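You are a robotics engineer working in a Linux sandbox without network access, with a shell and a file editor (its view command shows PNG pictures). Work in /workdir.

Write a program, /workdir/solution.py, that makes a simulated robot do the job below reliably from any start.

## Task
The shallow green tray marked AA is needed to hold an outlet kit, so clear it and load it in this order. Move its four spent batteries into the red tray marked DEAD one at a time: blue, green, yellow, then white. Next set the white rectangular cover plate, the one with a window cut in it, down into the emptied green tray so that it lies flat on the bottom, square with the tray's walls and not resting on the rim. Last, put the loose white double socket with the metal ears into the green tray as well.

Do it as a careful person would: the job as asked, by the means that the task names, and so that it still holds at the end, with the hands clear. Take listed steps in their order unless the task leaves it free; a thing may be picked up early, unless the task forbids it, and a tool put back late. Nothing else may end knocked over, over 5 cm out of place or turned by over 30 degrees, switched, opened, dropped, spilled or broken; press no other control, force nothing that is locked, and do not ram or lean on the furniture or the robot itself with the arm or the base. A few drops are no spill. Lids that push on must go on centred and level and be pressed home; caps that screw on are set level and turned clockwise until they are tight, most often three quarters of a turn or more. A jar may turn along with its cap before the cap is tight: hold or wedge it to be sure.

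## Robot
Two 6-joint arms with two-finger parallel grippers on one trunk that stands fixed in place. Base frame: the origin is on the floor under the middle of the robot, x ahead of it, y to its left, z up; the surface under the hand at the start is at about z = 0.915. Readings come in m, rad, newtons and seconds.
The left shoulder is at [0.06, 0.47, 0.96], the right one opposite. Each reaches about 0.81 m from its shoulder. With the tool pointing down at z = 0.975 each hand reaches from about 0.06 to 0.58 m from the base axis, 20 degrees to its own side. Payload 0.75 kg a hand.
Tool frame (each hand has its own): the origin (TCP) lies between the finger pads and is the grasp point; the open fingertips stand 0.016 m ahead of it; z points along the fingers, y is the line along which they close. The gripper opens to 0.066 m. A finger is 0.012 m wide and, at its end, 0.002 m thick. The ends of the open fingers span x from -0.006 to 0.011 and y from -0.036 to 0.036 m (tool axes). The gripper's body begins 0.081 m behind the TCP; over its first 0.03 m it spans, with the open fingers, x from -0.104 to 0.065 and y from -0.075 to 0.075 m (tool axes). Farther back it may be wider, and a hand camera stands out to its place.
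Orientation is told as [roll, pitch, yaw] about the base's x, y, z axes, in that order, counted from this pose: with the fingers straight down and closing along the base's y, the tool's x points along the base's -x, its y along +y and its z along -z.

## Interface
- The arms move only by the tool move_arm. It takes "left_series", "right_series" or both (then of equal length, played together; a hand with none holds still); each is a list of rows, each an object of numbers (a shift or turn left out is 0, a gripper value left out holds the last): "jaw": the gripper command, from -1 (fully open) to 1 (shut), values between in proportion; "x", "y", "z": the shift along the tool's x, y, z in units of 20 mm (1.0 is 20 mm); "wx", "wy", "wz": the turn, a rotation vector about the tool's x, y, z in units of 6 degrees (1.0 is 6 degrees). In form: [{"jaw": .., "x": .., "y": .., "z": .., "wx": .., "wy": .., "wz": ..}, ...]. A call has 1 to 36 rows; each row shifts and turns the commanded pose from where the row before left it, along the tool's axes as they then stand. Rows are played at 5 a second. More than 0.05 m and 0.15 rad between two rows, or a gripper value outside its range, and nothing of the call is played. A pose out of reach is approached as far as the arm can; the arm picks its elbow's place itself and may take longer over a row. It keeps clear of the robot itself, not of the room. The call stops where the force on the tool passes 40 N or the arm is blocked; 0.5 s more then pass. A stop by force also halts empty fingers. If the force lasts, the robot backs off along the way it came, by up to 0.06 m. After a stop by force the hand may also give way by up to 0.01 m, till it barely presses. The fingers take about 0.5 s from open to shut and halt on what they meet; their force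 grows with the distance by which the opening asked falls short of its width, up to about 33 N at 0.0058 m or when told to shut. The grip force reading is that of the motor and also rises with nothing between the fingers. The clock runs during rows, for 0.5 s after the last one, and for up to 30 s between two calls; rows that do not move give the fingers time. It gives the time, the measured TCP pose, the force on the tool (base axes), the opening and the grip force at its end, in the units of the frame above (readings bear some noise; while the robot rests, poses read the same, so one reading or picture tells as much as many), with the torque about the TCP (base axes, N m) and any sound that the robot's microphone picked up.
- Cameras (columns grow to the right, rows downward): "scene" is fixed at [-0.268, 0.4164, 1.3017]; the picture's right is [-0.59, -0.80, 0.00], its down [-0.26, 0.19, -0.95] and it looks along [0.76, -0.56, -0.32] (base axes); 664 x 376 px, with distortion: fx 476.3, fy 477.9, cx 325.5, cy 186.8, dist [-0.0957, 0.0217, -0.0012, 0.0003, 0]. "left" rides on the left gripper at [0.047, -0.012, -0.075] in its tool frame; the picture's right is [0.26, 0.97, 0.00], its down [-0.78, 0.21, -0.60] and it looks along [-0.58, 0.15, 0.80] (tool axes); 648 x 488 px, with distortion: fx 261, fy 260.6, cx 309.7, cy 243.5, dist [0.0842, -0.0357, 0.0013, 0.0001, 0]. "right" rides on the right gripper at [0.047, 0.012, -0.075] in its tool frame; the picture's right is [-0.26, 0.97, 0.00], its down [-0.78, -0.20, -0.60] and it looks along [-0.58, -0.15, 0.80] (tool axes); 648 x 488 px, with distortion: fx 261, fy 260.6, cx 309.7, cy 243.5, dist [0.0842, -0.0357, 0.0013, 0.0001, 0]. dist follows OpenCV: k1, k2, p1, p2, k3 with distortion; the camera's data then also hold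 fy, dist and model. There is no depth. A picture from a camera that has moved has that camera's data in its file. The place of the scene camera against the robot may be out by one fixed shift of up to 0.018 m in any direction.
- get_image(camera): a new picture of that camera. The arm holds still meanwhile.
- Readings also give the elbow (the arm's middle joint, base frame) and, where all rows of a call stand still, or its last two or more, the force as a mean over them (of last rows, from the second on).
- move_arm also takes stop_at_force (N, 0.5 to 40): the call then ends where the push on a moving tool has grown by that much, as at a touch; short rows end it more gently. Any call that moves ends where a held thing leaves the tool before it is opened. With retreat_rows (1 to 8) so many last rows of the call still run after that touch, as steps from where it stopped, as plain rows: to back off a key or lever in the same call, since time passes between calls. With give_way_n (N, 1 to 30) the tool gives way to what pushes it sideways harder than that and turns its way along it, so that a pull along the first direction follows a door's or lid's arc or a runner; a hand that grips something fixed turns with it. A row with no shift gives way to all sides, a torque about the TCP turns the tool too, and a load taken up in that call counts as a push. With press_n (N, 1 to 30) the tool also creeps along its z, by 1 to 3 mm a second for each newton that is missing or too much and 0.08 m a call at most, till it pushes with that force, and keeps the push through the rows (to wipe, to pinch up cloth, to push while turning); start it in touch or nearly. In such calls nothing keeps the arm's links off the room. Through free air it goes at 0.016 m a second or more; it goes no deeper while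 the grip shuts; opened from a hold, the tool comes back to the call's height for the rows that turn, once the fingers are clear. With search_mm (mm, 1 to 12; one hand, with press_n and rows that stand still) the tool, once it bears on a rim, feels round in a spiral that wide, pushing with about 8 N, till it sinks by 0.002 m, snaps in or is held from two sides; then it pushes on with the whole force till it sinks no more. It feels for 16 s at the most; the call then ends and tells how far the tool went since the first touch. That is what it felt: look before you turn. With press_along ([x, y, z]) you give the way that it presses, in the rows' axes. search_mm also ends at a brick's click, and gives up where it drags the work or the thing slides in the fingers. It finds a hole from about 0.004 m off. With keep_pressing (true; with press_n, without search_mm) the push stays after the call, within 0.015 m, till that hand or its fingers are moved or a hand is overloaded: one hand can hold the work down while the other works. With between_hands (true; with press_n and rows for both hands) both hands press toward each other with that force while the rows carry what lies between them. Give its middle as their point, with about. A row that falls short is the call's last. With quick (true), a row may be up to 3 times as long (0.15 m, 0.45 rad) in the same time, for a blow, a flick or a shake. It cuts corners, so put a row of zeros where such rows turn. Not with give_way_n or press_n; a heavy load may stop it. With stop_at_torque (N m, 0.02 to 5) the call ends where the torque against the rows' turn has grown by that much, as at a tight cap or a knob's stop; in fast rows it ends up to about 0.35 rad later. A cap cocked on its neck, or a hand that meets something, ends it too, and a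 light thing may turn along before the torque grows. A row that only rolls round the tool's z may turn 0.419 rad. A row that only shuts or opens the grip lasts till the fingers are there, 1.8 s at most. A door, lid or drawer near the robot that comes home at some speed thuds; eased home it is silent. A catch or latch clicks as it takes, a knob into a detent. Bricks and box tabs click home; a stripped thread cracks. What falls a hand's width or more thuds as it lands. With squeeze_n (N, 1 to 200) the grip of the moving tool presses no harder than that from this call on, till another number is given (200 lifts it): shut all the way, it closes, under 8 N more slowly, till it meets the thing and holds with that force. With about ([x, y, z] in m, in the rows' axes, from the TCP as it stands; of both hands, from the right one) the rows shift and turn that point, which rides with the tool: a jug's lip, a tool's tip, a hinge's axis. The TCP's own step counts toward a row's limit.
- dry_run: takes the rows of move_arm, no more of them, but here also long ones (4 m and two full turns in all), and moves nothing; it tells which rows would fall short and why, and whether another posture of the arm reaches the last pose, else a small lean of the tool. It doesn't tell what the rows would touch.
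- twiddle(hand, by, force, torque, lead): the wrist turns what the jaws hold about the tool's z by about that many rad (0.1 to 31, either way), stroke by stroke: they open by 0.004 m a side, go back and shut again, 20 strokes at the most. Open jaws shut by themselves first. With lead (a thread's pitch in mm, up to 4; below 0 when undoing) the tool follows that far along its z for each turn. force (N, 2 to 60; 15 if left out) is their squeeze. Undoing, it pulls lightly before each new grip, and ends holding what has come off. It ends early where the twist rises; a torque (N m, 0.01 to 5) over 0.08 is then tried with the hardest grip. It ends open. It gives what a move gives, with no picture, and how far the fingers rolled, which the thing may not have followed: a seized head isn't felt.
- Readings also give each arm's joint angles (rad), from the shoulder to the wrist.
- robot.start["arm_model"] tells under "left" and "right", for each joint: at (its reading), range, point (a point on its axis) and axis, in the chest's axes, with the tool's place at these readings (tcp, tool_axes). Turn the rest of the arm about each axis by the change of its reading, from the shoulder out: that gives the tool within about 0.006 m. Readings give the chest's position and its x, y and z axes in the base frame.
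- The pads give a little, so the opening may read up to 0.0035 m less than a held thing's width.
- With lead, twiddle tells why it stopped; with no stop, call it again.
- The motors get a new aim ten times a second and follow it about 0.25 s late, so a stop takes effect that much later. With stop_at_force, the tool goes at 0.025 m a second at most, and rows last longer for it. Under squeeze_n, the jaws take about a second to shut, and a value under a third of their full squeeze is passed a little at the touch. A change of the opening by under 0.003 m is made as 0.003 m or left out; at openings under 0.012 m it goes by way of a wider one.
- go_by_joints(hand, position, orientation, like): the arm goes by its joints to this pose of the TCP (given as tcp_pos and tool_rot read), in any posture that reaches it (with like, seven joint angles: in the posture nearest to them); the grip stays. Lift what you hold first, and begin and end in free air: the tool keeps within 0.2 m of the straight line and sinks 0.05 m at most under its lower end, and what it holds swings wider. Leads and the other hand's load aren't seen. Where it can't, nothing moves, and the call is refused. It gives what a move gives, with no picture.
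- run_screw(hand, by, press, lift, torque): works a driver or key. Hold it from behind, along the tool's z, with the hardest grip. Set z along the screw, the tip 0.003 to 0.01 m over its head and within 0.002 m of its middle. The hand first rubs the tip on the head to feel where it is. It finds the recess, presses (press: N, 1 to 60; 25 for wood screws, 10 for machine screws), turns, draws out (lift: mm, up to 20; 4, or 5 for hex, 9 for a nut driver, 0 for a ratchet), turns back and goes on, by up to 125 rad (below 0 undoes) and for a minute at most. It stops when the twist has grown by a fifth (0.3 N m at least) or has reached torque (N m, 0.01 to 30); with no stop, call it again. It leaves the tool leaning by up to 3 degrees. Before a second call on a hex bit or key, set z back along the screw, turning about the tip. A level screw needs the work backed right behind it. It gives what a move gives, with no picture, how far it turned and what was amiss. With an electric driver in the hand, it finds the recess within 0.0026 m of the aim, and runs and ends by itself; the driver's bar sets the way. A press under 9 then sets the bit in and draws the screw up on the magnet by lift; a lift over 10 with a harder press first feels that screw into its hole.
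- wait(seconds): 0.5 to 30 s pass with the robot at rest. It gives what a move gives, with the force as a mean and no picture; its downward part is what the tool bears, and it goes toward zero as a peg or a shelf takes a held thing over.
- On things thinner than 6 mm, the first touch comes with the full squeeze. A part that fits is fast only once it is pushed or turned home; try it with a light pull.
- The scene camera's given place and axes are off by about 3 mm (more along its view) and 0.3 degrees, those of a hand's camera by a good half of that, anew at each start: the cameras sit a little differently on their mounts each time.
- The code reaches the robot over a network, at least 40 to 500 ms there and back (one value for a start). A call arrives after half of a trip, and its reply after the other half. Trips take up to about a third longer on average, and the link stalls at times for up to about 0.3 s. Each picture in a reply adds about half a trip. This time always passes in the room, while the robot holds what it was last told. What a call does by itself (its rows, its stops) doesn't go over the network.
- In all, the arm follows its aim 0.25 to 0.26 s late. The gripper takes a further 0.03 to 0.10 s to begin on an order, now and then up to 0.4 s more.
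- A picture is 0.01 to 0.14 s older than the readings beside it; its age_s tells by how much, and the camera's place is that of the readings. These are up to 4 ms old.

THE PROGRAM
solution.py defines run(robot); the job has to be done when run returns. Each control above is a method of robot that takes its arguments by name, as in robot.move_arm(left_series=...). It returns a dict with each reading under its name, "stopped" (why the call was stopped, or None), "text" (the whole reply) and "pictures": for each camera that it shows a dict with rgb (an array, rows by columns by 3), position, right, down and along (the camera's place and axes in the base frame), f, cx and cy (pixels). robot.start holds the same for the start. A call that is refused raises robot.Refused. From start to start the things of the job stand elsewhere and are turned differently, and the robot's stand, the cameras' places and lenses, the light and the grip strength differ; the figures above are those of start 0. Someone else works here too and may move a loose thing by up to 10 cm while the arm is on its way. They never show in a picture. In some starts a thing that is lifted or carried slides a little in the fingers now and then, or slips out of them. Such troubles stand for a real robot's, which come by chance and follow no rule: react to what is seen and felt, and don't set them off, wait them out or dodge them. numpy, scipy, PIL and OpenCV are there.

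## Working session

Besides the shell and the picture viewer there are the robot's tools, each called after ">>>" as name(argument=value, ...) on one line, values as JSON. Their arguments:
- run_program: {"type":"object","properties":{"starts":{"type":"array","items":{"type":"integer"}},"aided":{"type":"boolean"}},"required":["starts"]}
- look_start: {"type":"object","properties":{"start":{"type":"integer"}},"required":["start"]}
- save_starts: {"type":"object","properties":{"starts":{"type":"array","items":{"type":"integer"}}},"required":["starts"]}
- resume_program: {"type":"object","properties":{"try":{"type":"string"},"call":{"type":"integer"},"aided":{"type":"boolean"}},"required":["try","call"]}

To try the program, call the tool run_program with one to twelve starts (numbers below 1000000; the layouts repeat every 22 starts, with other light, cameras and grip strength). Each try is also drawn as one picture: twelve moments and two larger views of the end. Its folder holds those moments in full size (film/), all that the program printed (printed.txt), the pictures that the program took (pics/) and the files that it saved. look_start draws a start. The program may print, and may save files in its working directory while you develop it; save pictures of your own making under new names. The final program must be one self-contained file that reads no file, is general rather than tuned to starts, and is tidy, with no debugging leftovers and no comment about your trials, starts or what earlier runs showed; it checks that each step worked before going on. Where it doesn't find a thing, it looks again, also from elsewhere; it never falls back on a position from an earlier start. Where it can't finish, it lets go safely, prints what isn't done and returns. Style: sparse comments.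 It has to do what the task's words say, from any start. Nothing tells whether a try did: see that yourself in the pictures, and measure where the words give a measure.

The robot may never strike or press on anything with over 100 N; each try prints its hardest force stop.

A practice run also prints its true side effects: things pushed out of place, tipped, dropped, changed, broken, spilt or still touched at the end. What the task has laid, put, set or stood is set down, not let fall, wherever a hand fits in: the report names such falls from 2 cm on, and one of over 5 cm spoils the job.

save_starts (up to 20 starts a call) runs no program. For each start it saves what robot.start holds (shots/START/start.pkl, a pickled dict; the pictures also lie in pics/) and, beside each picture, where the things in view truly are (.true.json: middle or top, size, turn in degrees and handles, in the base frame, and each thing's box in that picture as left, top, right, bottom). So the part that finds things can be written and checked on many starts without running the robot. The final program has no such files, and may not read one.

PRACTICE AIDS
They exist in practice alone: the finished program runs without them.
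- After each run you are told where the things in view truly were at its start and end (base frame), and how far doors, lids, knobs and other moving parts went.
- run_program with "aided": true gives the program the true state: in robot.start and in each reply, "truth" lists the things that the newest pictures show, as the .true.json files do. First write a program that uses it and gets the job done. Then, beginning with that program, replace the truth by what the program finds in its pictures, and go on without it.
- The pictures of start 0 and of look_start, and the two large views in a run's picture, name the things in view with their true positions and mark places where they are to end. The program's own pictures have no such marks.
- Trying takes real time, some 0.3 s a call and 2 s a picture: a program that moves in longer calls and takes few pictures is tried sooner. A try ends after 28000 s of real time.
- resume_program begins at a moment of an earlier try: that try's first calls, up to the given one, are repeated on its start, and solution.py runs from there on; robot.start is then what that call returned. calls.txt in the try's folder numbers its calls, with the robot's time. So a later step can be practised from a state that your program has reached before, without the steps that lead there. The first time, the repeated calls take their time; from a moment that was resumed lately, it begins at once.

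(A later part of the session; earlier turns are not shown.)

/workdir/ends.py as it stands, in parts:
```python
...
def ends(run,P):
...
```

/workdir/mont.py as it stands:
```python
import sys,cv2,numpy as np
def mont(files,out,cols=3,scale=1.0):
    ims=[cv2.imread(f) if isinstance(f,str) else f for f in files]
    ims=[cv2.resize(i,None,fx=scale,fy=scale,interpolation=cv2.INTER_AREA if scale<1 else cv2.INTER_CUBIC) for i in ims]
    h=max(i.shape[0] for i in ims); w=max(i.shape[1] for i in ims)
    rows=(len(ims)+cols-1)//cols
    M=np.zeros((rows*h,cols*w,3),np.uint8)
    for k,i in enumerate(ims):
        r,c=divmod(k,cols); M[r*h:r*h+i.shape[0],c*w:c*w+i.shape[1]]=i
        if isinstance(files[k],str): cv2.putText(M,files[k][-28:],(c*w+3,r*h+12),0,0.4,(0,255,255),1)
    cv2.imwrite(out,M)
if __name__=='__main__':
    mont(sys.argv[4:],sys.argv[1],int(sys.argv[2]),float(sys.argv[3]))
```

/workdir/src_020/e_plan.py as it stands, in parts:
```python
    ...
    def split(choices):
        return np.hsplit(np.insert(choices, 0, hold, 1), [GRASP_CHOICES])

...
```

View /workdir/v/a.png

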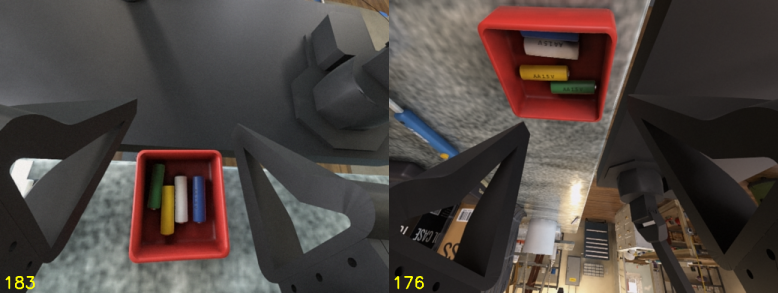

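>>> run_program(starts=[137,138,139,140,141,142,143,144,145,146,147])

```text
start 137: the program ran to its end; ended at 492 s after 233 calls; force stops 0; side effects: none; picture: runs/021_start137/film.png
truly, at the start (base frame, m): AA battery middle [0.463, 0.08, 0.926], turned 175.0 degrees; parts bin middle [0.406, 0.386, 0.935], turned -116.0 degrees; AA battery middle [0.466, 0.108, 0.926], turned 175.0 degrees; AA battery middle [0.468, 0.136, 0.926], turned 175.0 degrees; AA battery middle [0.471, 0.164, 0.926], turned 175.0 degrees; cover plate middle [0.443, -0.15, 0.917], turned -44.0 degrees; aa bin top [0.466, 0.12, 0.919], turned 85.0 degrees; spare outlet middle [0.389, 0.252, 0.928], turned 66.0 degrees; parts bin middle [0.466, 0.12, 0.926], turned 85.0 degrees; wiring box middle [0.59, 0.3, 0.95], turned -5.0 degrees; voltage pen middle [0.576, 0.457, 0.925], turned -86.0 degrees; voltage pen power key middle [0.572, 0.51, 0.937], slid to -0.0 (shut 0.0, open 0.003); battery tester middle [0.63, 0.18, 0.93], turned -90.0 degrees; battery tester slider middle [0.62, 0.138, 0.942], slid to -0.0 (shut 0.0, open 0.024); warm white light bulb middle [0.657, -0.386, 0.942], turned -90.0 degrees; label printer print key middle [0.72, 0.37, 0.967], slid to -0.0 (shut 0.0, open 0.003)
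truly, at the end (base frame, m): parts bin middle [0.407, 0.386, 0.935], turned -117.0 degrees; cover plate middle [0.469, 0.119, 0.921], turned -5.0 degrees; aa bin top [0.466, 0.12, 0.919], turned 85.0 degrees; spare outlet middle [0.465, 0.121, 0.937], turned 7.0 degrees; parts bin middle [0.466, 0.12, 0.926], turned 85.0 degrees; wiring box middle [0.59, 0.3, 0.95], turned -5.0 degrees; warm white light bulb middle [0.657, -0.386, 0.942], turned -90.0 degrees; parts bin middle [0.66, -0.42, 0.93], turned -90.0 degrees; daylight bulb middle [0.663, -0.454, 0.942], turned -90.0 degrees; splicing stand middle [0.61, -0.24, 0.932], turned -10.0 degrees
truly, parts that move: voltage pen power key slides from 0 (shut) to 3 (open) mm: -0 at the start, -0 to -0 on the way, -0 at the end; battery tester slider slides from 0 (shut) to 24 (open) mm: -0 at the start, -0 to -0 on the way, -0 at the end; label printer print key slides from 0 (shut) to 3 (open) mm: -0 at the start, -0 to -0 on the way, -0 at the end; smoke alarm test button slides from 0 (shut) to 3 (open) mm: -0 at the start, -0 to -0 on the way, -0 at the end; label printer switch turns from -7 (shut) to 7 (open) degrees: -7 at the start, -7 to -7 on the way, -7 at the end; label printer word dial turns from 0 (shut) to 140 (open) degrees: 0 at the start, 0 to 0 on the way, 0 at the end
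All done.

start 138: the program ran to its end; ended at 448 s after 227 calls; force stops 0; side effects: none; picture: runs/021_start138/film.png
truly, at the start (base frame, m): AA battery middle [0.43, 0.123, 0.926], turned 90.0 degrees; parts bin middle [0.368, 0.303, 0.935], turned 132.0 degrees; AA battery middle [0.458, 0.123, 0.926], turned 90.0 degrees; AA battery middle [0.486, 0.123, 0.926], turned 90.0 degrees; AA battery middle [0.514, 0.123, 0.926], turned 90.0 degrees; cover plate middle [0.444, -0.119, 0.917], turned 121.0 degrees; aa bin top [0.47, 0.124, 0.919], turned 0.0 degrees; spare outlet middle [0.287, -0.033, 0.928], turned -172.0 degrees; parts bin middle [0.47, 0.124, 0.926], turned 0.0 degrees; wiring box middle [0.59, 0.2, 0.95], turned -5.0 degrees; warm white light bulb middle [0.657, -0.486, 0.942], turned -90.0 degrees; splicing stand middle [0.61, -0.34, 0.932], turned -10.0 degrees; voltage pen middle [0.576, 0.357, 0.925], turned -86.0 degrees; voltage pen power key middle [0.572, 0.41, 0.937], slid to -0.0 (shut 0.0, open 0.003); parts bin middle [0.66, -0.52, 0.93], turned -90.0 degrees; battery tester slider middle [0.62, 0.038, 0.942], slid to -0.0 (shut 0.0, open 0.024)
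truly, at the end (base frame, m): parts bin middle [0.366, 0.3, 0.935], turned 133.0 degrees; cover plate middle [0.471, 0.127, 0.921], turned -90.0 degrees; aa bin top [0.47, 0.124, 0.919], turned 0.0 degrees; spare outlet middle [0.471, 0.125, 0.937], turned -102.0 degrees; parts bin middle [0.47, 0.124, 0.926], turned 0.0 degrees; voltage pen middle [0.576, 0.357, 0.925], turned -86.0 degrees; splicing stand middle [0.61, -0.34, 0.932], turned -10.0 degrees; battery pack middle [0.61, 0.6, 0.941], turned -90.0 degrees; warm white light bulb middle [0.657, -0.486, 0.942], turned -90.0 degrees; wiring box middle [0.59, 0.2, 0.95], turned -5.0 degrees
truly, parts that move: voltage pen power key slides from 0 (shut) to 3 (open) mm: -0 at the start, -0 to -0 on the way, -0 at the end; battery tester slider slides from 0 (shut) to 24 (open) mm: -0 at the start, -0 to -0 on the way, -0 at the end; label printer print key slides from 0 (shut) to 3 (open) mm: -0 at the start, -0 to -0 on the way, -0 at the end; smoke alarm test button slides from 0 (shut) to 3 (open) mm: -0 at the start, -0 to -0 on the way, -0 at the end; label printer switch turns from -7 (shut) to 7 (open) degrees: -7 at the start, -7 to -7 on the way, -7 at the end; label printer word dial turns from 0 (shut) to 140 (open) degrees: 0 at the start, 0 to 0 on the way, 0 at the end
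All done.

start 139: the program ran to its end; ended at 507 s after 218 calls; force stops 0; side effects: none; picture: runs/021_start139/film.png
truly, at the start (base frame, m): AA battery middle [0.359, -0.024, 0.926], turned 86.0 degrees; parts bin middle [0.387, 0.124, 0.935], turned -139.0 degrees; AA battery middle [0.387, -0.026, 0.926], turned 86.0 degrees; AA battery middle [0.415, -0.028, 0.926], turned 86.0 degrees; AA battery middle [0.443, -0.03, 0.926], turned 86.0 degrees; cover plate middle [0.326, -0.203, 0.917], turned -144.0 degrees; aa bin top [0.399, -0.026, 0.919], turned -4.0 degrees; spare outlet middle [0.277, 0.139, 0.928], turned 173.0 degrees; parts bin middle [0.399, -0.026, 0.926], turned -4.0 degrees; outlet tester middle [0.531, -0.117, 0.933], turned -70.0 degrees; wiring box middle [0.54, 0.15, 0.95], turned -5.0 degrees; nine volt battery middle [0.53, -0.24, 0.923], turned -90.0 degrees; battery tester slider middle [0.57, -0.012, 0.942], slid to -0.0 (shut 0.0, open 0.024); battery tester middle [0.58, 0.03, 0.93], turned -90.0 degrees; voltage pen middle [0.526, 0.307, 0.925], turned -86.0 degrees; smoke alarm test button middle [0.62, -0.28, 0.945], slid to -0.0 (shut 0.0, open 0.003)
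truly, at the end (base frame, m): AA battery middle [0.37, 0.144, 0.926], turned 40.0 degrees; parts bin middle [0.386, 0.126, 0.935], turned -139.0 degrees; AA battery middle [0.391, 0.096, 0.926], turned -148.0 degrees; AA battery middle [0.399, 0.13, 0.926], turned -137.0 degrees; AA battery middle [0.371, 0.123, 0.926], turned 43.0 degrees; cover plate middle [0.401, -0.031, 0.921], turned 88.0 degrees; aa bin top [0.401, -0.03, 0.919], turned -2.0 degrees; spare outlet middle [0.402, -0.03, 0.937], turned -105.0 degrees; parts bin middle [0.401, -0.03, 0.926], turned -2.0 degrees; voltage pen middle [0.526, 0.307, 0.925], turned -86.0 degrees; splicing stand middle [0.56, -0.39, 0.932], turned -10.0 degrees; battery pack middle [0.56, 0.55, 0.941], turned -90.0 degrees; warm white light bulb middle [0.607, -0.536, 0.942], turned -90.0 degrees; nine volt battery middle [0.53, -0.24, 0.923], turned -90.0 degrees; parts bin middle [0.61, -0.57, 0.93], turned -90.0 degrees; smoke alarm test button middle [0.62, -0.28, 0.945], slid to -0.0 (shut 0.0, open 0.003)
truly, parts that move: battery tester slider slides from 0 (shut) to 24 (open) mm: -0 at the start, -0 to -0 on the way, -0 at the end; smoke alarm test button slides from 0 (shut) to 3 (open) mm: -0 at the start, -0 to -0 on the way, -0 at the end; label printer print key slides from 0 (shut) to 3 (open) mm: -0 at the start, -0 to -0 on the way, -0 at the end; voltage pen power key slides from 0 (shut) to 3 (open) mm: -0 at the start, -0 to -0 on the way, -0 at the end; label printer switch turns from -7 (shut) to 7 (open) degrees: -7 at the start, -7 to -7 on the way, -7 at the end; label printer word dial turns from 0 (shut) to 140 (open) degrees: 0 at the start, 0 to 0 on the way, 0 at the end; label printer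 lid turns from 0 (shut) to 100 (open) degrees: -0 at the start, -0 to -0 on the way, -0 at the end
All done.

start 140: the program ran to its end; ended at 453 s after 230 calls; force stops 0; side effects: none; picture: runs/021_start140/film.png
truly, at the start (base frame, m): AA battery middle [0.451, 0.048, 0.926], turned 81.0 degrees; parts bin middle [0.47, 0.28, 0.935], turned -60.0 degrees; AA battery middle [0.479, 0.043, 0.926], turned 81.0 degrees; AA battery middle [0.506, 0.039, 0.926], turned 81.0 degrees; AA battery middle [0.534, 0.034, 0.926], turned 81.0 degrees; cover plate middle [0.376, -0.242, 0.917], turned -66.0 degrees; aa bin top [0.491, 0.042, 0.919], turned -9.0 degrees; spare outlet middle [0.358, 0.101, 0.928], turned 4.0 degrees; parts bin middle [0.491, 0.042, 0.926], turned -9.0 degrees; wiring box middle [0.59, 0.2, 0.95], turned -5.0 degrees; outlet tester middle [0.581, -0.067, 0.933], turned -70.0 degrees; nine volt battery middle [0.58, -0.19, 0.923], turned -90.0 degrees; voltage pen middle [0.576, 0.357, 0.925], turned -86.0 degrees; battery tester slider middle [0.62, 0.038, 0.942], slid to -0.0 (shut 0.0, open 0.024); battery tester middle [0.63, 0.08, 0.93], turned -90.0 degrees; voltage pen power key middle [0.572, 0.41, 0.937], slid to -0.0 (shut 0.0, open 0.003)
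truly, at the end (base frame, m): AA battery middle [0.456, 0.271, 0.926], turned 119.0 degrees; parts bin middle [0.47, 0.28, 0.935], turned -60.0 degrees; AA battery middle [0.474, 0.3, 0.926], turned 126.0 degrees; AA battery middle [0.494, 0.251, 0.926], turned -146.0 degrees; cover plate middle [0.491, 0.037, 0.921], turned 80.0 degrees; aa bin top [0.491, 0.039, 0.919], turned -10.0 degrees; spare outlet middle [0.49, 0.039, 0.937], turned 66.0 degrees; parts bin middle [0.491, 0.039, 0.926], turned -10.0 degrees; voltage pen power key middle [0.572, 0.41, 0.937], slid to -0.0 (shut 0.0, open 0.003); voltage pen middle [0.576, 0.357, 0.925], turned -86.0 degrees; splicing stand middle [0.61, -0.34, 0.932], turned -10.0 degrees; battery pack middle [0.61, 0.6, 0.941], turned -90.0 degrees; warm white light bulb middle [0.657, -0.486, 0.942], turned -90.0 degrees; wiring box middle [0.59, 0.2, 0.95], turned -5.0 degrees; parts bin middle [0.66, -0.52, 0.93], turned -90.0 degrees; nine volt battery middle [0.58, -0.19, 0.923], turned -90.0 degrees
truly, parts that move: battery tester slider slides from 0 (shut) to 24 (open) mm: -0 at the start, -0 to -0 on the way, -0 at the end; voltage pen power key slides from 0 (shut) to 3 (open) mm: -0 at the start, -0 to -0 on the way, -0 at the end; smoke alarm test button slides from 0 (shut) to 3 (open) mm: -0 at the start, -0 to -0 on the way, -0 at the end; label printer print key slides from 0 (shut) to 3 (open) mm: -0 at the start, -0 to -0 on the way, -0 at the end; label printer word dial turns from 0 (shut) to 140 (open) degrees: 0 at the start, 0 to 0 on the way, 0 at the end; label printer switch turns from -7 (shut) to 7 (open) degrees: -7 at the start, -7 to -7 on the way, -7 at the end
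All done.

start 141: the program ran to its end; ended at 413 s after 205 calls; force stops 0; side effects: none; picture: runs/021_start141/film.png
truly, at the start (base frame, m): AA battery middle [0.398, -0.072, 0.926], turned 92.0 degrees; parts bin middle [0.311, 0.078, 0.935], turned 155.0 degrees; AA battery middle [0.426, -0.071, 0.926], turned 92.0 degrees; AA battery middle [0.454, -0.07, 0.926], turned 92.0 degrees; AA battery middle [0.482, -0.069, 0.926], turned 92.0 degrees; cover plate middle [0.351, -0.27, 0.917], turned -34.0 degrees; aa bin top [0.438, -0.07, 0.919], turned 2.0 degrees; spare outlet middle [0.303, -0.051, 0.928], turned 174.0 degrees; parts bin middle [0.438, -0.07, 0.926], turned 2.0 degrees; battery pack middle [0.56, 0.45, 0.941], turned -90.0 degrees; outlet tester middle [0.531, -0.217, 0.933], turned -70.0 degrees; battery tester slider middle [0.57, -0.112, 0.942], slid to -0.0 (shut 0.0, open 0.024); shade carton middle [0.61, 0.735, 1.065], turned -90.0 degrees; plaid scarf middle [0.613, 0.744, 1.094], its own corners [[0.498, 0.876, 0.918], [0.491, 0.612, 0.92], [0.719, 0.607, 0.918], [0.713, 0.84, 0.918]], 31% lying open; nine volt battery middle [0.53, -0.34, 0.923], turned -90.0 degrees; voltage pen middle [0.526, 0.207, 0.925], turned -86.0 degrees
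truly, at the end (base frame, m): AA battery middle [0.303, 0.06, 0.926], turned 154.0 degrees; parts bin middle [0.308, 0.072, 0.935], turned 155.0 degrees; AA battery middle [0.307, 0.107, 0.926], turned -19.0 degrees; AA battery middle [0.332, 0.083, 0.926], turned -21.0 degrees; AA battery middle [0.311, 0.076, 0.926], turned 154.0 degrees; cover plate middle [0.439, -0.072, 0.921], turned -87.0 degrees; aa bin top [0.438, -0.07, 0.919], turned 2.0 degrees; spare outlet middle [0.439, -0.069, 0.937], turned 104.0 degrees; parts bin middle [0.438, -0.07, 0.926], turned 2.0 degrees; battery pack middle [0.56, 0.45, 0.941], turned -90.0 degrees; nine volt battery middle [0.53, -0.34, 0.923], turned -90.0 degrees; splicing stand middle [0.56, -0.49, 0.932], turned -10.0 degrees; outlet tester middle [0.531, -0.217, 0.933], turned -70.0 degrees; smoke alarm test button middle [0.62, -0.38, 0.945], slid to -0.0 (shut 0.0, open 0.003); voltage pen middle [0.526, 0.207, 0.925], turned -86.0 degrees; warm white light bulb middle [0.607, -0.636, 0.942], turned -90.0 degrees
truly, parts that move: battery tester slider slides from 0 (shut) to 24 (open) mm: -0 at the start, -0 to -0 on the way, -0 at the end; label printer print key slides from 0 (shut) to 3 (open) mm: -0 at the start, -0 to -0 on the way, -0 at the end; label printer word dial turns from 0 (shut) to 140 (open) degrees: 0 at the start, 0 to 0 on the way, 0 at the end; label printer switch turns from -7 (shut) to 7 (open) degrees: -7 at the start, -7 to -7 on the way, -7 at the end; voltage pen power key slides from 0 (shut) to 3 (open) mm: -0 at the start, -0 to -0 on the way, -0 at the end; smoke alarm test button slides from 0 (shut) to 3 (open) mm: -0 at the start, -0 to -0 on the way, -0 at the end
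All done.

start 142: the program ran to its end; ended at 492 s after 240 calls; force stops 0; side effects: none; picture: runs/021_start142/film.png
truly, at the start (base frame, m): AA battery middle [0.45, 0.085, 0.926], turned 42.0 degrees; parts bin middle [0.403, 0.287, 0.935], turned 57.0 degrees; AA battery middle [0.468, 0.064, 0.926], turned 42.0 degrees; AA battery middle [0.487, 0.043, 0.926], turned 42.0 degrees; AA battery middle [0.505, 0.022, 0.926], turned 42.0 degrees; cover plate middle [0.344, -0.138, 0.917], turned 125.0 degrees; aa bin top [0.477, 0.055, 0.919], turned -48.0 degrees; spare outlet middle [0.344, 0.096, 0.928], turned -3.0 degrees; parts bin middle [0.477, 0.055, 0.926], turned -48.0 degrees; wiring box middle [0.59, 0.2, 0.95], turned -5.0 degrees; voltage pen middle [0.576, 0.357, 0.925], turned -86.0 degrees; battery tester slider middle [0.62, 0.038, 0.942], slid to -0.0 (shut 0.0, open 0.024); voltage pen power key middle [0.572, 0.41, 0.937], slid to -0.0 (shut 0.0, open 0.003); warm white light bulb middle [0.657, -0.486, 0.942], turned -90.0 degrees; battery tester middle [0.63, 0.08, 0.93], turned -90.0 degrees; splicing stand middle [0.61, -0.34, 0.932], turned -10.0 degrees
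truly, at the end (base frame, m): AA battery middle [0.378, 0.305, 0.926], turned 58.0 degrees; parts bin middle [0.403, 0.288, 0.935], turned 57.0 degrees; AA battery middle [0.431, 0.287, 0.926], turned 59.0 degrees; AA battery middle [0.403, 0.278, 0.926], turned -124.0 degrees; AA battery middle [0.393, 0.293, 0.926], turned 57.0 degrees; cover plate middle [0.478, 0.052, 0.921], turned -138.0 degrees; aa bin top [0.478, 0.054, 0.919], turned -49.0 degrees; spare outlet middle [0.479, 0.056, 0.937], turned 54.0 degrees; parts bin middle [0.478, 0.054, 0.926], turned -49.0 degrees; voltage pen middle [0.576, 0.357, 0.925], turned -86.0 degrees; splicing stand middle [0.61, -0.34, 0.932], turned -10.0 degrees; warm white light bulb middle [0.657, -0.486, 0.942], turned -90.0 degrees; wiring box middle [0.59, 0.2, 0.95], turned -5.0 degrees; parts bin middle [0.66, -0.52, 0.93], turned -90.0 degrees
truly, parts that move: battery tester slider slides from 0 (shut) to 24 (open) mm: -0 at the start, -0 to -0 on the way, -0 at the end; voltage pen power key slides from 0 (shut) to 3 (open) mm: -0 at the start, -0 to -0 on the way, -0 at the end; label printer print key slides from 0 (shut) to 3 (open) mm: -0 at the start, -0 to -0 on the way, -0 at the end; smoke alarm test button slides from 0 (shut) to 3 (open) mm: -0 at the start, -0 to -0 on the way, -0 at the end; label printer word dial turns from 0 (shut) to 140 (open) degrees: 0 at the start, 0 to 0 on the way, 0 at the end; label printer switch turns from -7 (shut) to 7 (open) degrees: -7 at the start, -7 to -7 on the way, -7 at the end
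All done.

start 143: the program ran to its end; ended at 456 s after 224 calls; force stops 0; side effects: none; picture: runs/021_start143/film.png
truly, at the start (base frame, m): AA battery middle [0.415, -0.068, 0.926], turned 59.0 degrees; parts bin middle [0.364, 0.069, 0.935], turned 58.0 degrees; AA battery middle [0.439, -0.083, 0.926], turned 59.0 degrees; AA battery middle [0.463, -0.097, 0.926], turned 59.0 degrees; AA battery middle [0.487, -0.111, 0.926], turned 59.0 degrees; cover plate middle [0.371, -0.275, 0.917], turned 105.0 degrees; aa bin top [0.45, -0.088, 0.919], turned -31.0 degrees; spare outlet middle [0.298, -0.09, 0.928], turned -38.0 degrees; parts bin middle [0.45, -0.088, 0.926], turned -31.0 degrees; battery pack middle [0.56, 0.45, 0.941], turned -90.0 degrees; outlet tester middle [0.531, -0.217, 0.933], turned -70.0 degrees; shade carton middle [0.61, 0.735, 1.065], turned -90.0 degrees; plaid scarf middle [0.613, 0.744, 1.094], its own corners [[0.498, 0.876, 0.918], [0.491, 0.612, 0.92], [0.719, 0.607, 0.918], [0.713, 0.84, 0.918]], 31% lying open; voltage pen middle [0.526, 0.207, 0.925], turned -86.0 degrees; nine volt battery middle [0.53, -0.34, 0.923], turned -90.0 degrees; battery tester slider middle [0.57, -0.112, 0.942], slid to -0.0 (shut 0.0, open 0.024)
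truly, at the end (base frame, m): AA battery middle [0.384, 0.088, 0.926], turned 139.0 degrees; parts bin middle [0.362, 0.067, 0.935], turned 58.0 degrees; AA battery middle [0.374, 0.04, 0.926], turned 51.0 degrees; AA battery middle [0.34, 0.068, 0.926], turned 64.0 degrees; AA battery middle [0.367, 0.074, 0.933], turned 53.0 degrees; cover plate middle [0.452, -0.088, 0.921], turned 59.0 degrees; aa bin top [0.451, -0.088, 0.919], turned -30.0 degrees; spare outlet middle [0.449, -0.087, 0.937], turned -108.0 degrees; parts bin middle [0.451, -0.088, 0.926], turned -30.0 degrees; nine volt battery middle [0.53, -0.34, 0.923], turned -90.0 degrees; splicing stand middle [0.56, -0.49, 0.932], turned -10.0 degrees; outlet tester middle [0.531, -0.217, 0.933], turned -70.0 degrees; smoke alarm test button middle [0.62, -0.38, 0.945], slid to -0.0 (shut 0.0, open 0.003); warm white light bulb middle [0.607, -0.636, 0.942], turned -90.0 degrees; smoke alarm middle [0.65, -0.38, 0.93], turned -90.0 degrees; nine volt battery middle [0.674, -0.38, 0.953], turned -90.0 degrees
truly, parts that move: battery tester slider slides from 0 (shut) to 24 (open) mm: -0 at the start, -0 to -0 on the way, -0 at the end; smoke alarm test button slides from 0 (shut) to 3 (open) mm: -0 at the start, -0 to -0 on the way, -0 at the end; label printer print key slides from 0 (shut) to 3 (open) mm: -0 at the start, -0 to -0 on the way, -0 at the end; label printer word dial turns from 0 (shut) to 140 (open) degrees: 0 at the start, 0 to 0 on the way, 0 at the end; label printer switch turns from -7 (shut) to 7 (open) degrees: -7 at the start, -7 to -7 on the way, -7 at the end; voltage pen power key slides from 0 (shut) to 3 (open) mm: -0 at the start, -0 to -0 on the way, -0 at the end;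 label printer lid turns from 0 (shut) to 100 (open) degrees: -0 at the start, -0 to -0 on the way, -0 at the end
All done.

start 144: the program ran to its end; ended at 447 s after 224 calls; force stops 0; side effects: none; picture: runs/021_start144/film.png
truly, at the start (base frame, m): AA battery middle [0.344, -0.054, 0.926], turned 119.0 degrees; parts bin middle [0.354, 0.217, 0.935], turned -69.0 degrees; AA battery middle [0.369, -0.041, 0.926], turned 119.0 degrees; AA battery middle [0.393, -0.027, 0.926], turned 119.0 degrees; AA battery middle [0.418, -0.014, 0.926], turned 119.0 degrees; cover plate middle [0.358, -0.207, 0.917], turned -20.0 degrees; aa bin top [0.379, -0.034, 0.919], turned 29.0 degrees; spare outlet middle [0.294, 0.094, 0.928], turned 64.0 degrees; parts bin middle [0.379, -0.034, 0.926], turned 29.0 degrees; wiring box middle [0.54, 0.15, 0.95], turned -5.0 degrees; outlet tester middle [0.531, -0.117, 0.933], turned -70.0 degrees; nine volt battery middle [0.53, -0.24, 0.923], turned -90.0 degrees; battery tester slider middle [0.57, -0.012, 0.942], slid to -0.0 (shut 0.0, open 0.024); battery tester middle [0.58, 0.03, 0.93], turned -90.0 degrees; voltage pen middle [0.526, 0.307, 0.925], turned -86.0 degrees; smoke alarm test button middle [0.62, -0.28, 0.945], slid to -0.0 (shut 0.0, open 0.003)
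truly, at the end (base frame, m): parts bin middle [0.354, 0.22, 0.935], turned -69.0 degrees; AA battery middle [0.328, 0.249, 0.926], turned -152.0 degrees; AA battery middle [0.356, 0.238, 0.926], turned -156.0 degrees; cover plate middle [0.382, -0.037, 0.921], turned -61.0 degrees; aa bin top [0.38, -0.035, 0.919], turned 29.0 degrees; spare outlet middle [0.379, -0.033, 0.937], turned 108.0 degrees; parts bin middle [0.38, -0.035, 0.926], turned 29.0 degrees; voltage pen middle [0.526, 0.307, 0.925], turned -86.0 degrees; splicing stand middle [0.56, -0.39, 0.932], turned -10.0 degrees; battery pack middle [0.56, 0.55, 0.941], turned -90.0 degrees; warm white light bulb middle [0.607, -0.536, 0.942], turned -90.0 degrees; nine volt battery middle [0.53, -0.24, 0.923], turned -90.0 degrees; parts bin middle [0.61, -0.57, 0.93], turned -90.0 degrees; smoke alarm test button middle [0.62, -0.28, 0.945], slid to -0.0 (shut 0.0, open 0.003); daylight bulb middle [0.613, -0.604, 0.942], turned -90.0 degrees; wiring box middle [0.54, 0.15, 0.95], turned -5.0 degrees
truly, parts that move: battery tester slider slides from 0 (shut) to 24 (open) mm: -0 at the start, -0 to -0 on the way, -0 at the end; smoke alarm test button slides from 0 (shut) to 3 (open) mm: -0 at the start, -0 to -0 on the way, -0 at the end; voltage pen power key slides from 0 (shut) to 3 (open) mm: -0 at the start, -0 to -0 on the way, -0 at the end; label printer print key slides from 0 (shut) to 3 (open) mm: -0 at the start, -0 to -0 on the way, -0 at the end; label printer switch turns from -7 (shut) to 7 (open) degrees: -7 at the start, -7 to -7 on the way, -7 at the end; label printer word dial turns from 0 (shut) to 140 (open) degrees: 0 at the start, 0 to 0 on the way, 0 at the end; label printer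 lid turns from 0 (shut) to 100 (open) degrees: -0 at the start, -0 to -0 on the way, -0 at the end
All done.

start 145: the program ran to its end; ended at 460 s after 209 calls; force stops 0; side effects: none; picture: runs/021_start145/film.png
truly, at the start (base frame, m): AA battery middle [0.409, -0.06, 0.926], turned 0.0 degrees; parts bin middle [0.382, 0.128, 0.935], turned 71.0 degrees; AA battery middle [0.409, -0.088, 0.926], turned 0.0 degrees; AA battery middle [0.409, -0.116, 0.926], turned 0.0 degrees; AA battery middle [0.409, -0.144, 0.926], turned 0.0 degrees; cover plate middle [0.265, -0.259, 0.917], turned 171.0 degrees; aa bin top [0.41, -0.1, 0.919], turned -90.0 degrees; spare outlet middle [0.299, -0.086, 0.928], turned -117.0 degrees; parts bin middle [0.41, -0.1, 0.926], turned -90.0 degrees; outlet tester middle [0.531, -0.217, 0.933], turned -70.0 degrees; battery pack middle [0.56, 0.45, 0.941], turned -90.0 degrees; nine volt battery middle [0.53, -0.34, 0.923], turned -90.0 degrees; battery tester slider middle [0.57, -0.112, 0.942], slid to -0.0 (shut 0.0, open 0.024); voltage pen power key middle [0.522, 0.26, 0.937], slid to -0.0 (shut 0.0, open 0.003); battery tester middle [0.58, -0.07, 0.93], turned -90.0 degrees; voltage pen middle [0.526, 0.207, 0.925], turned -86.0 degrees
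truly, at the end (base frame, m): AA battery middle [0.405, 0.118, 0.926], turned 71.0 degrees; parts bin middle [0.382, 0.128, 0.935], turned 71.0 degrees; AA battery middle [0.39, 0.123, 0.926], turned 67.0 degrees; AA battery middle [0.372, 0.119, 0.926], turned 64.0 degrees; cover plate middle [0.415, -0.1, 0.921], turned 179.0 degrees; aa bin top [0.411, -0.101, 0.919], turned -90.0 degrees; spare outlet middle [0.41, -0.101, 0.937], turned -12.0 degrees; parts bin middle [0.411, -0.101, 0.926], turned -90.0 degrees; nine volt battery middle [0.53, -0.34, 0.923], turned -90.0 degrees; battery pack middle [0.56, 0.45, 0.941], turned -90.0 degrees; splicing stand middle [0.56, -0.49, 0.932], turned -10.0 degrees; voltage pen power key middle [0.522, 0.26, 0.937], slid to -0.0 (shut 0.0, open 0.003); outlet tester middle [0.531, -0.217, 0.933], turned -70.0 degrees; smoke alarm test button middle [0.62, -0.38, 0.945], slid to -0.0 (shut 0.0, open 0.003); voltage pen middle [0.526, 0.207, 0.925], turned -86.0 degrees; warm white light bulb middle [0.607, -0.636, 0.942], turned -90.0 degrees
truly, parts that move: battery tester slider slides from 0 (shut) to 24 (open) mm: -0 at the start, -0 to -0 on the way, -0 at the end; voltage pen power key slides from 0 (shut) to 3 (open) mm: -0 at the start, -0 to -0 on the way, -0 at the end; label printer print key slides from 0 (shut) to 3 (open) mm: -0 at the start, -0 to -0 on the way, -0 at the end; label printer word dial turns from 0 (shut) to 140 (open) degrees: 0 at the start, 0 to 0 on the way, 0 at the end; smoke alarm test button slides from 0 (shut) to 3 (open) mm: -0 at the start, -0 to -0 on the way, -0 at the end
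All done.

start 146: the program ran to its end; ended at 588 s after 280 calls; force stops 0; side effects: none; picture: runs/021_start146/film.png
truly, at the start (base frame, m): AA battery middle [0.448, -0.079, 0.926], turned 93.0 degrees; parts bin middle [0.369, 0.143, 0.935], turned 104.0 degrees; AA battery middle [0.476, -0.077, 0.926], turned 93.0 degrees; AA battery middle [0.504, -0.076, 0.926], turned 93.0 degrees; AA battery middle [0.532, -0.075, 0.926], turned 93.0 degrees; cover plate middle [0.38, -0.181, 0.917], turned 86.0 degrees; aa bin top [0.488, -0.076, 0.919], turned 3.0 degrees; spare outlet middle [0.358, -0.008, 0.928], turned -26.0 degrees; parts bin middle [0.488, -0.076, 0.926], turned 3.0 degrees; outlet tester middle [0.581, -0.167, 0.933], turned -70.0 degrees; wiring box middle [0.59, 0.1, 0.95], turned -5.0 degrees; nine volt battery middle [0.58, -0.29, 0.923], turned -90.0 degrees; battery tester slider middle [0.62, -0.062, 0.942], slid to -0.0 (shut 0.0, open 0.024); battery tester middle [0.63, -0.02, 0.93], turned -90.0 degrees; voltage pen middle [0.576, 0.257, 0.925], turned -86.0 degrees; voltage pen power key middle [0.572, 0.31, 0.937], slid to -0.0 (shut 0.0, open 0.003)
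truly, at the end (base frame, m): parts bin middle [0.369, 0.143, 0.935], turned 104.0 degrees; cover plate middle [0.487, -0.079, 0.921], turned 94.0 degrees; aa bin top [0.487, -0.076, 0.919], turned 3.0 degrees; spare outlet middle [0.487, -0.076, 0.937], turned -74.0 degrees; parts bin middle [0.487, -0.076, 0.926], turned 3.0 degrees; battery pack middle [0.61, 0.5, 0.941], turned -90.0 degrees; splicing stand middle [0.61, -0.44, 0.932], turned -10.0 degrees; nine volt battery middle [0.58, -0.29, 0.923], turned -90.0 degrees; voltage pen middle [0.576, 0.257, 0.925], turned -86.0 degrees; warm white light bulb middle [0.657, -0.586, 0.942], turned -90.0 degrees; smoke alarm test button middle [0.67, -0.33, 0.945], slid to -0.0 (shut 0.0, open 0.003); outlet tester middle [0.581, -0.167, 0.933], turned -70.0 degrees
truly, parts that move: battery tester slider slides from 0 (shut) to 24 (open) mm: -0 at the start, -0 to -0 on the way, -0 at the end; voltage pen power key slides from 0 (shut) to 3 (open) mm: -0 at the start, -0 to -0 on the way, -0 at the end; label printer print key slides from 0 (shut) to 3 (open) mm: -0 at the start, -0 to -0 on the way, -0 at the end; smoke alarm test button slides from 0 (shut) to 3 (open) mm: -0 at the start, -0 to -0 on the way, -0 at the end; label printer word dial turns from 0 (shut) to 140 (open) degrees: 0 at the start, 0 to 0 on the way, 0 at the end; label printer switch turns from -7 (shut) to 7 (open) degrees: -7 at the start, -7 to -7 on the way, -7 at the end
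Trying again: the fingers missed the white battery.
All done.

start 147: the program ran to its end; ended at 694 s after 294 calls; force stops 0; side effects: none; picture: runs/021_start147/film.png
truly, at the start (base frame, m): AA battery middle [0.468, -0.047, 0.926], turned -12.0 degrees; parts bin middle [0.355, 0.155, 0.935], turned 106.0 degrees; AA battery middle [0.462, -0.074, 0.926], turned -12.0 degrees; AA battery middle [0.456, -0.101, 0.926], turned -12.0 degrees; AA battery middle [0.45, -0.129, 0.926], turned -12.0 degrees; cover plate middle [0.372, -0.29, 0.917], turned 54.0 degrees; aa bin top [0.46, -0.086, 0.919], turned -102.0 degrees; spare outlet middle [0.34, 0.055, 0.928], turned -97.0 degrees; parts bin middle [0.46, -0.086, 0.926], turned -102.0 degrees; outlet tester middle [0.581, -0.217, 0.933], turned -70.0 degrees; wiring box middle [0.59, 0.05, 0.95], turned -5.0 degrees; nine volt battery middle [0.58, -0.34, 0.923], turned -90.0 degrees; voltage pen middle [0.576, 0.207, 0.925], turned -86.0 degrees; battery tester slider middle [0.62, -0.112, 0.942], slid to -0.0 (shut 0.0, open 0.024); voltage pen power key middle [0.572, 0.26, 0.937], slid to -0.0 (shut 0.0, open 0.003); battery tester middle [0.63, -0.07, 0.93], turned -90.0 degrees
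truly, at the end (base frame, m): parts bin middle [0.355, 0.159, 0.935], turned 106.0 degrees; AA battery middle [0.35, 0.182, 0.926], turned 23.0 degrees; AA battery middle [0.323, 0.163, 0.926], turned 109.0 degrees; cover plate middle [0.46, -0.084, 0.921], turned 168.0 degrees; aa bin top [0.46, -0.086, 0.919], turned -102.0 degrees; spare outlet middle [0.459, -0.088, 0.937], turned -23.0 degrees; parts bin middle [0.46, -0.086, 0.926], turned -102.0 degrees; nine volt battery middle [0.58, -0.34, 0.923], turned -90.0 degrees; battery pack middle [0.61, 0.45, 0.941], turned -90.0 degrees; splicing stand middle [0.61, -0.49, 0.932], turned -10.0 degrees; outlet tester middle [0.581, -0.217, 0.933], turned -70.0 degrees; voltage pen middle [0.576, 0.207, 0.925], turned -86.0 degrees; smoke alarm test button middle [0.67, -0.38, 0.945], slid to -0.0 (shut 0.0, open 0.003)
truly, parts that move: battery tester slider slides from 0 (shut) to 24 (open) mm: -0 at the start, -0 to -0 on the way, -0 at the end; voltage pen power key slides from 0 (shut) to 3 (open) mm: -0 at the start, -0 to -0 on the way, -0 at the end; smoke alarm test button slides from 0 (shut) to 3 (open) mm: -0 at the start, -0 to -0 on the way, -0 at the end; label printer print key slides from 0 (shut) to 3 (open) mm: -0 at the start, -0 to -0 on the way, -0 at the end; label printer word dial turns from 0 (shut) to 140 (open) degrees: 0 at the start, 0 to 0 on the way, 0 at the end; label printer switch turns from -7 (shut) to 7 (open) degrees: -7 at the start, -7 to -7 on the way, -7 at the end
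All done.
```

```bash
cd /workdir && md5sum solution.py && python3 -c "from ends import *; ends('021',{137:((.407,.386),(.466,.12)),138:((.366,.3),(.47,.124)),140:((.47,.28),(.491,.039)),144:((.354,.22),(.38,-.035)),145:((.382,.128),(.411,-.101)),146:((.369,.143),(.487,-.076)),147:((.355,.159),(.46,-.086))})"; cat ends.py; ls -la v/a.png
```

```text
96789ba6a7947e10ce8396d3fb668a40  solution.py
import glob,json,cv2,sys,numpy as np
from mont import mont
def ends(run,P):
    ims=[]
    for s,(red,green) in P.items():
        fs=[f for f in sorted(glob.glob(f'runs/{run}_start{s}/pics/*.png')) if 'scene' not in f and '/000' not in f]
        for c,steep,half in ((red,.93,.085),(green,.8,.09)):
            for f in fs[::-1]:
                d=json.load(open(f[:-3]+'json')); r=np.r_[c,.93]-d['position']; n=np.linalg.norm(r); x,y,z=np.array([d['right'],d['down'],d['along']])@r
                u,v=d['cx']+d['f']*x/z,d['cy']+d['f']*y/z
                if -r[2]/n>steep and n<.26 and z>0 and 120<u<530 and 50<v<290:
                    k=95/(half*d['f']/z); im=cv2.warpAffine(cv2.imread(f),np.array([[k,0,95-k*u],[0,k,95-k*v]]),(190,190),flags=cv2.INTER_AREA)
                    cv2.putText(im,'%d:%s'%(s,f.split('/')[-1][:3]),(2,14),0,.5,(0,255,255),2); ims.append(im); break
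    mont(ims,'v/a.png',8,1)
-rw-r--r-- 1 agent agent 869811 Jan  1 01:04 v/a.png
```

View /workdir/v/a.png

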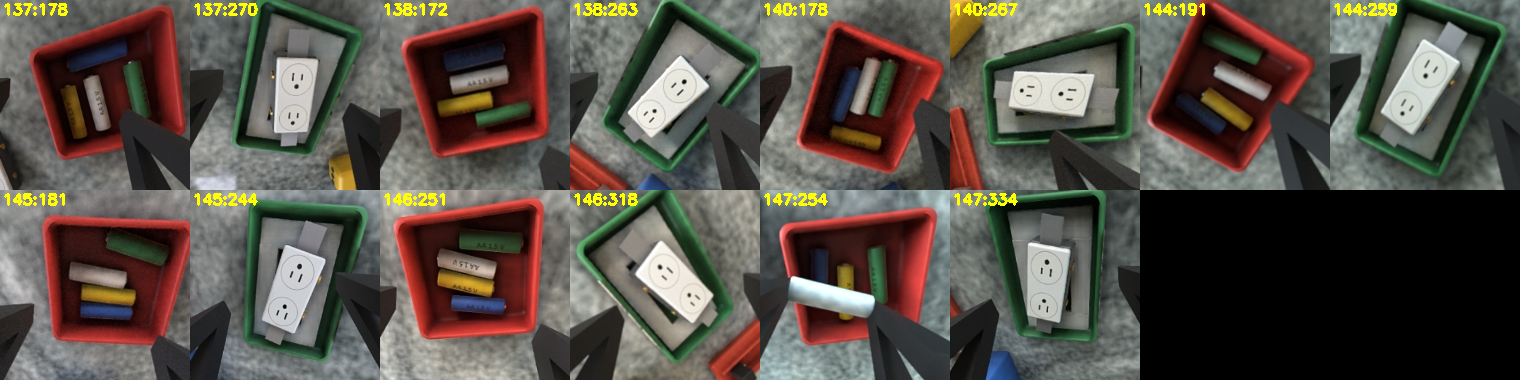

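```bash
cd /workdir && ls runs/021_start147/pics/*.png | xargs -n1 basename | awk -F_ '$1+0>=250' | tr '\n' ' '; echo; cat runs/021_start147/printed.txt; cat pp.py; python3 - <<'E'
import glob,cv2
from mont import mont
fs=[f for f in sorted(glob.glob('runs/021_start147/pics/*.png')) if 254<=int(f.split('/')[-1][:3])]
ims=[]
for f in fs[:8]:
    im=cv2.resize(cv2.imread(f),(454,342)); cv2.putText(im,f.split('/')[-1],(2,16),0,.6,(0,255,255),2); ims.append(im)
mont(ims,'v/b147.png',4,1)
E
```

```text
254_left.png 256_left.png 266_left.png 268_left.png 271_right.png 275_right.png 283_right.png 286_right.png 299_right.png 301_right.png 303_right.png 306_right.png 318_right.png 322_right.png 334_right.png 
All done.
import sys,glob,cv2
from mont import mont
ims=[]
for a in sys.argv[2:]:
    if '_' in a: fs=[f for f in sorted(glob.glob(f'runs/{a}/pics/*.png')) if 'scene' not in f]; continue
    f=min(fs,key=lambda f:abs(int(f.split('/')[-1][:3])-int(a))); im=cv2.imread(f); cv2.putText(im,f.split('/')[-1][:3],(5,480),0,.9,(0,255,255),2); ims.append(im)
mont(ims,'v/a.png',min(len(ims),3),float(sys.argv[1]))
```

View /workdir/v/b147.png

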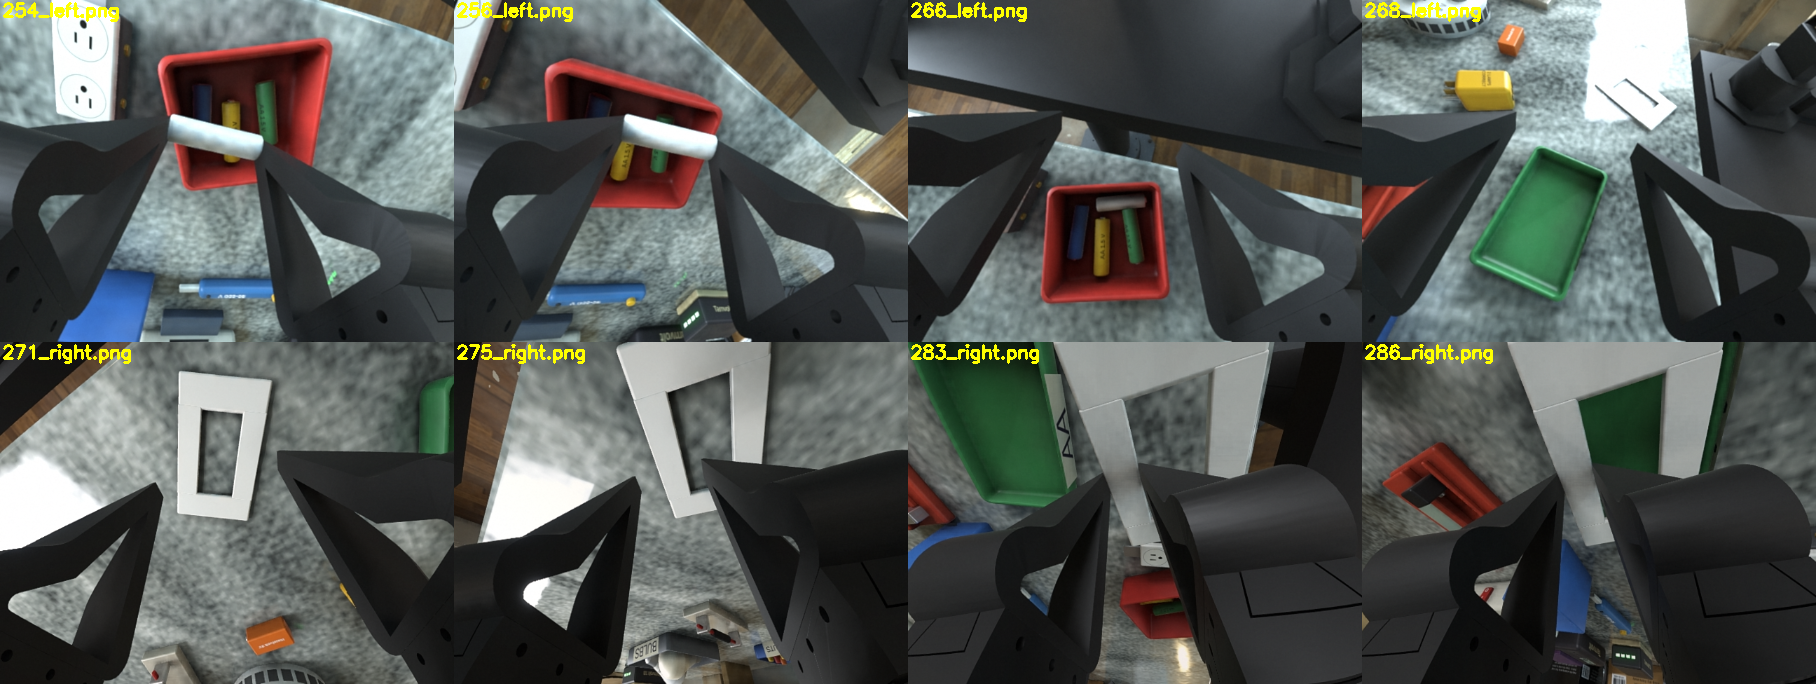

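```bash
cd /workdir && md5sum solution.py && python3 -m py_compile solution.py && grep -nE "open\(|imread|imwrite|np\.load|pickle|truth" solution.py; for d in runs/020_start* runs/021_start*; do echo "$d: $(tr '\n' '|' < $d/printed.txt)"; done
```

```text
96789ba6a7947e10ce8396d3fb668a40  solution.py
runs/020_start126: Trying again: the cover plate is not in the fingers.|All done.|
runs/020_start127: All done.|
runs/020_start128: All done.|
runs/020_start129: All done.|
runs/020_start130: Trying again: the cover plate has moved.|All done.|
runs/020_start131: All done.|
runs/020_start132: Trying again: the cover plate has moved.|All done.|
runs/020_start133: All done.|
runs/020_start134: All done.|
runs/020_start135: All done.|
runs/020_start136: Trying again: the socket is not in the fingers.|All done.|
runs/021_start137: All done.|
runs/021_start138: All done.|
runs/021_start139: All done.|
runs/021_start140: All done.|
runs/021_start141: All done.|
runs/021_start142: All done.|
runs/021_start143: All done.|
runs/021_start144: All done.|
runs/021_start145: All done.|
runs/021_start146: Trying again: the fingers missed the white battery.|All done.|
runs/021_start147: All done.|
```

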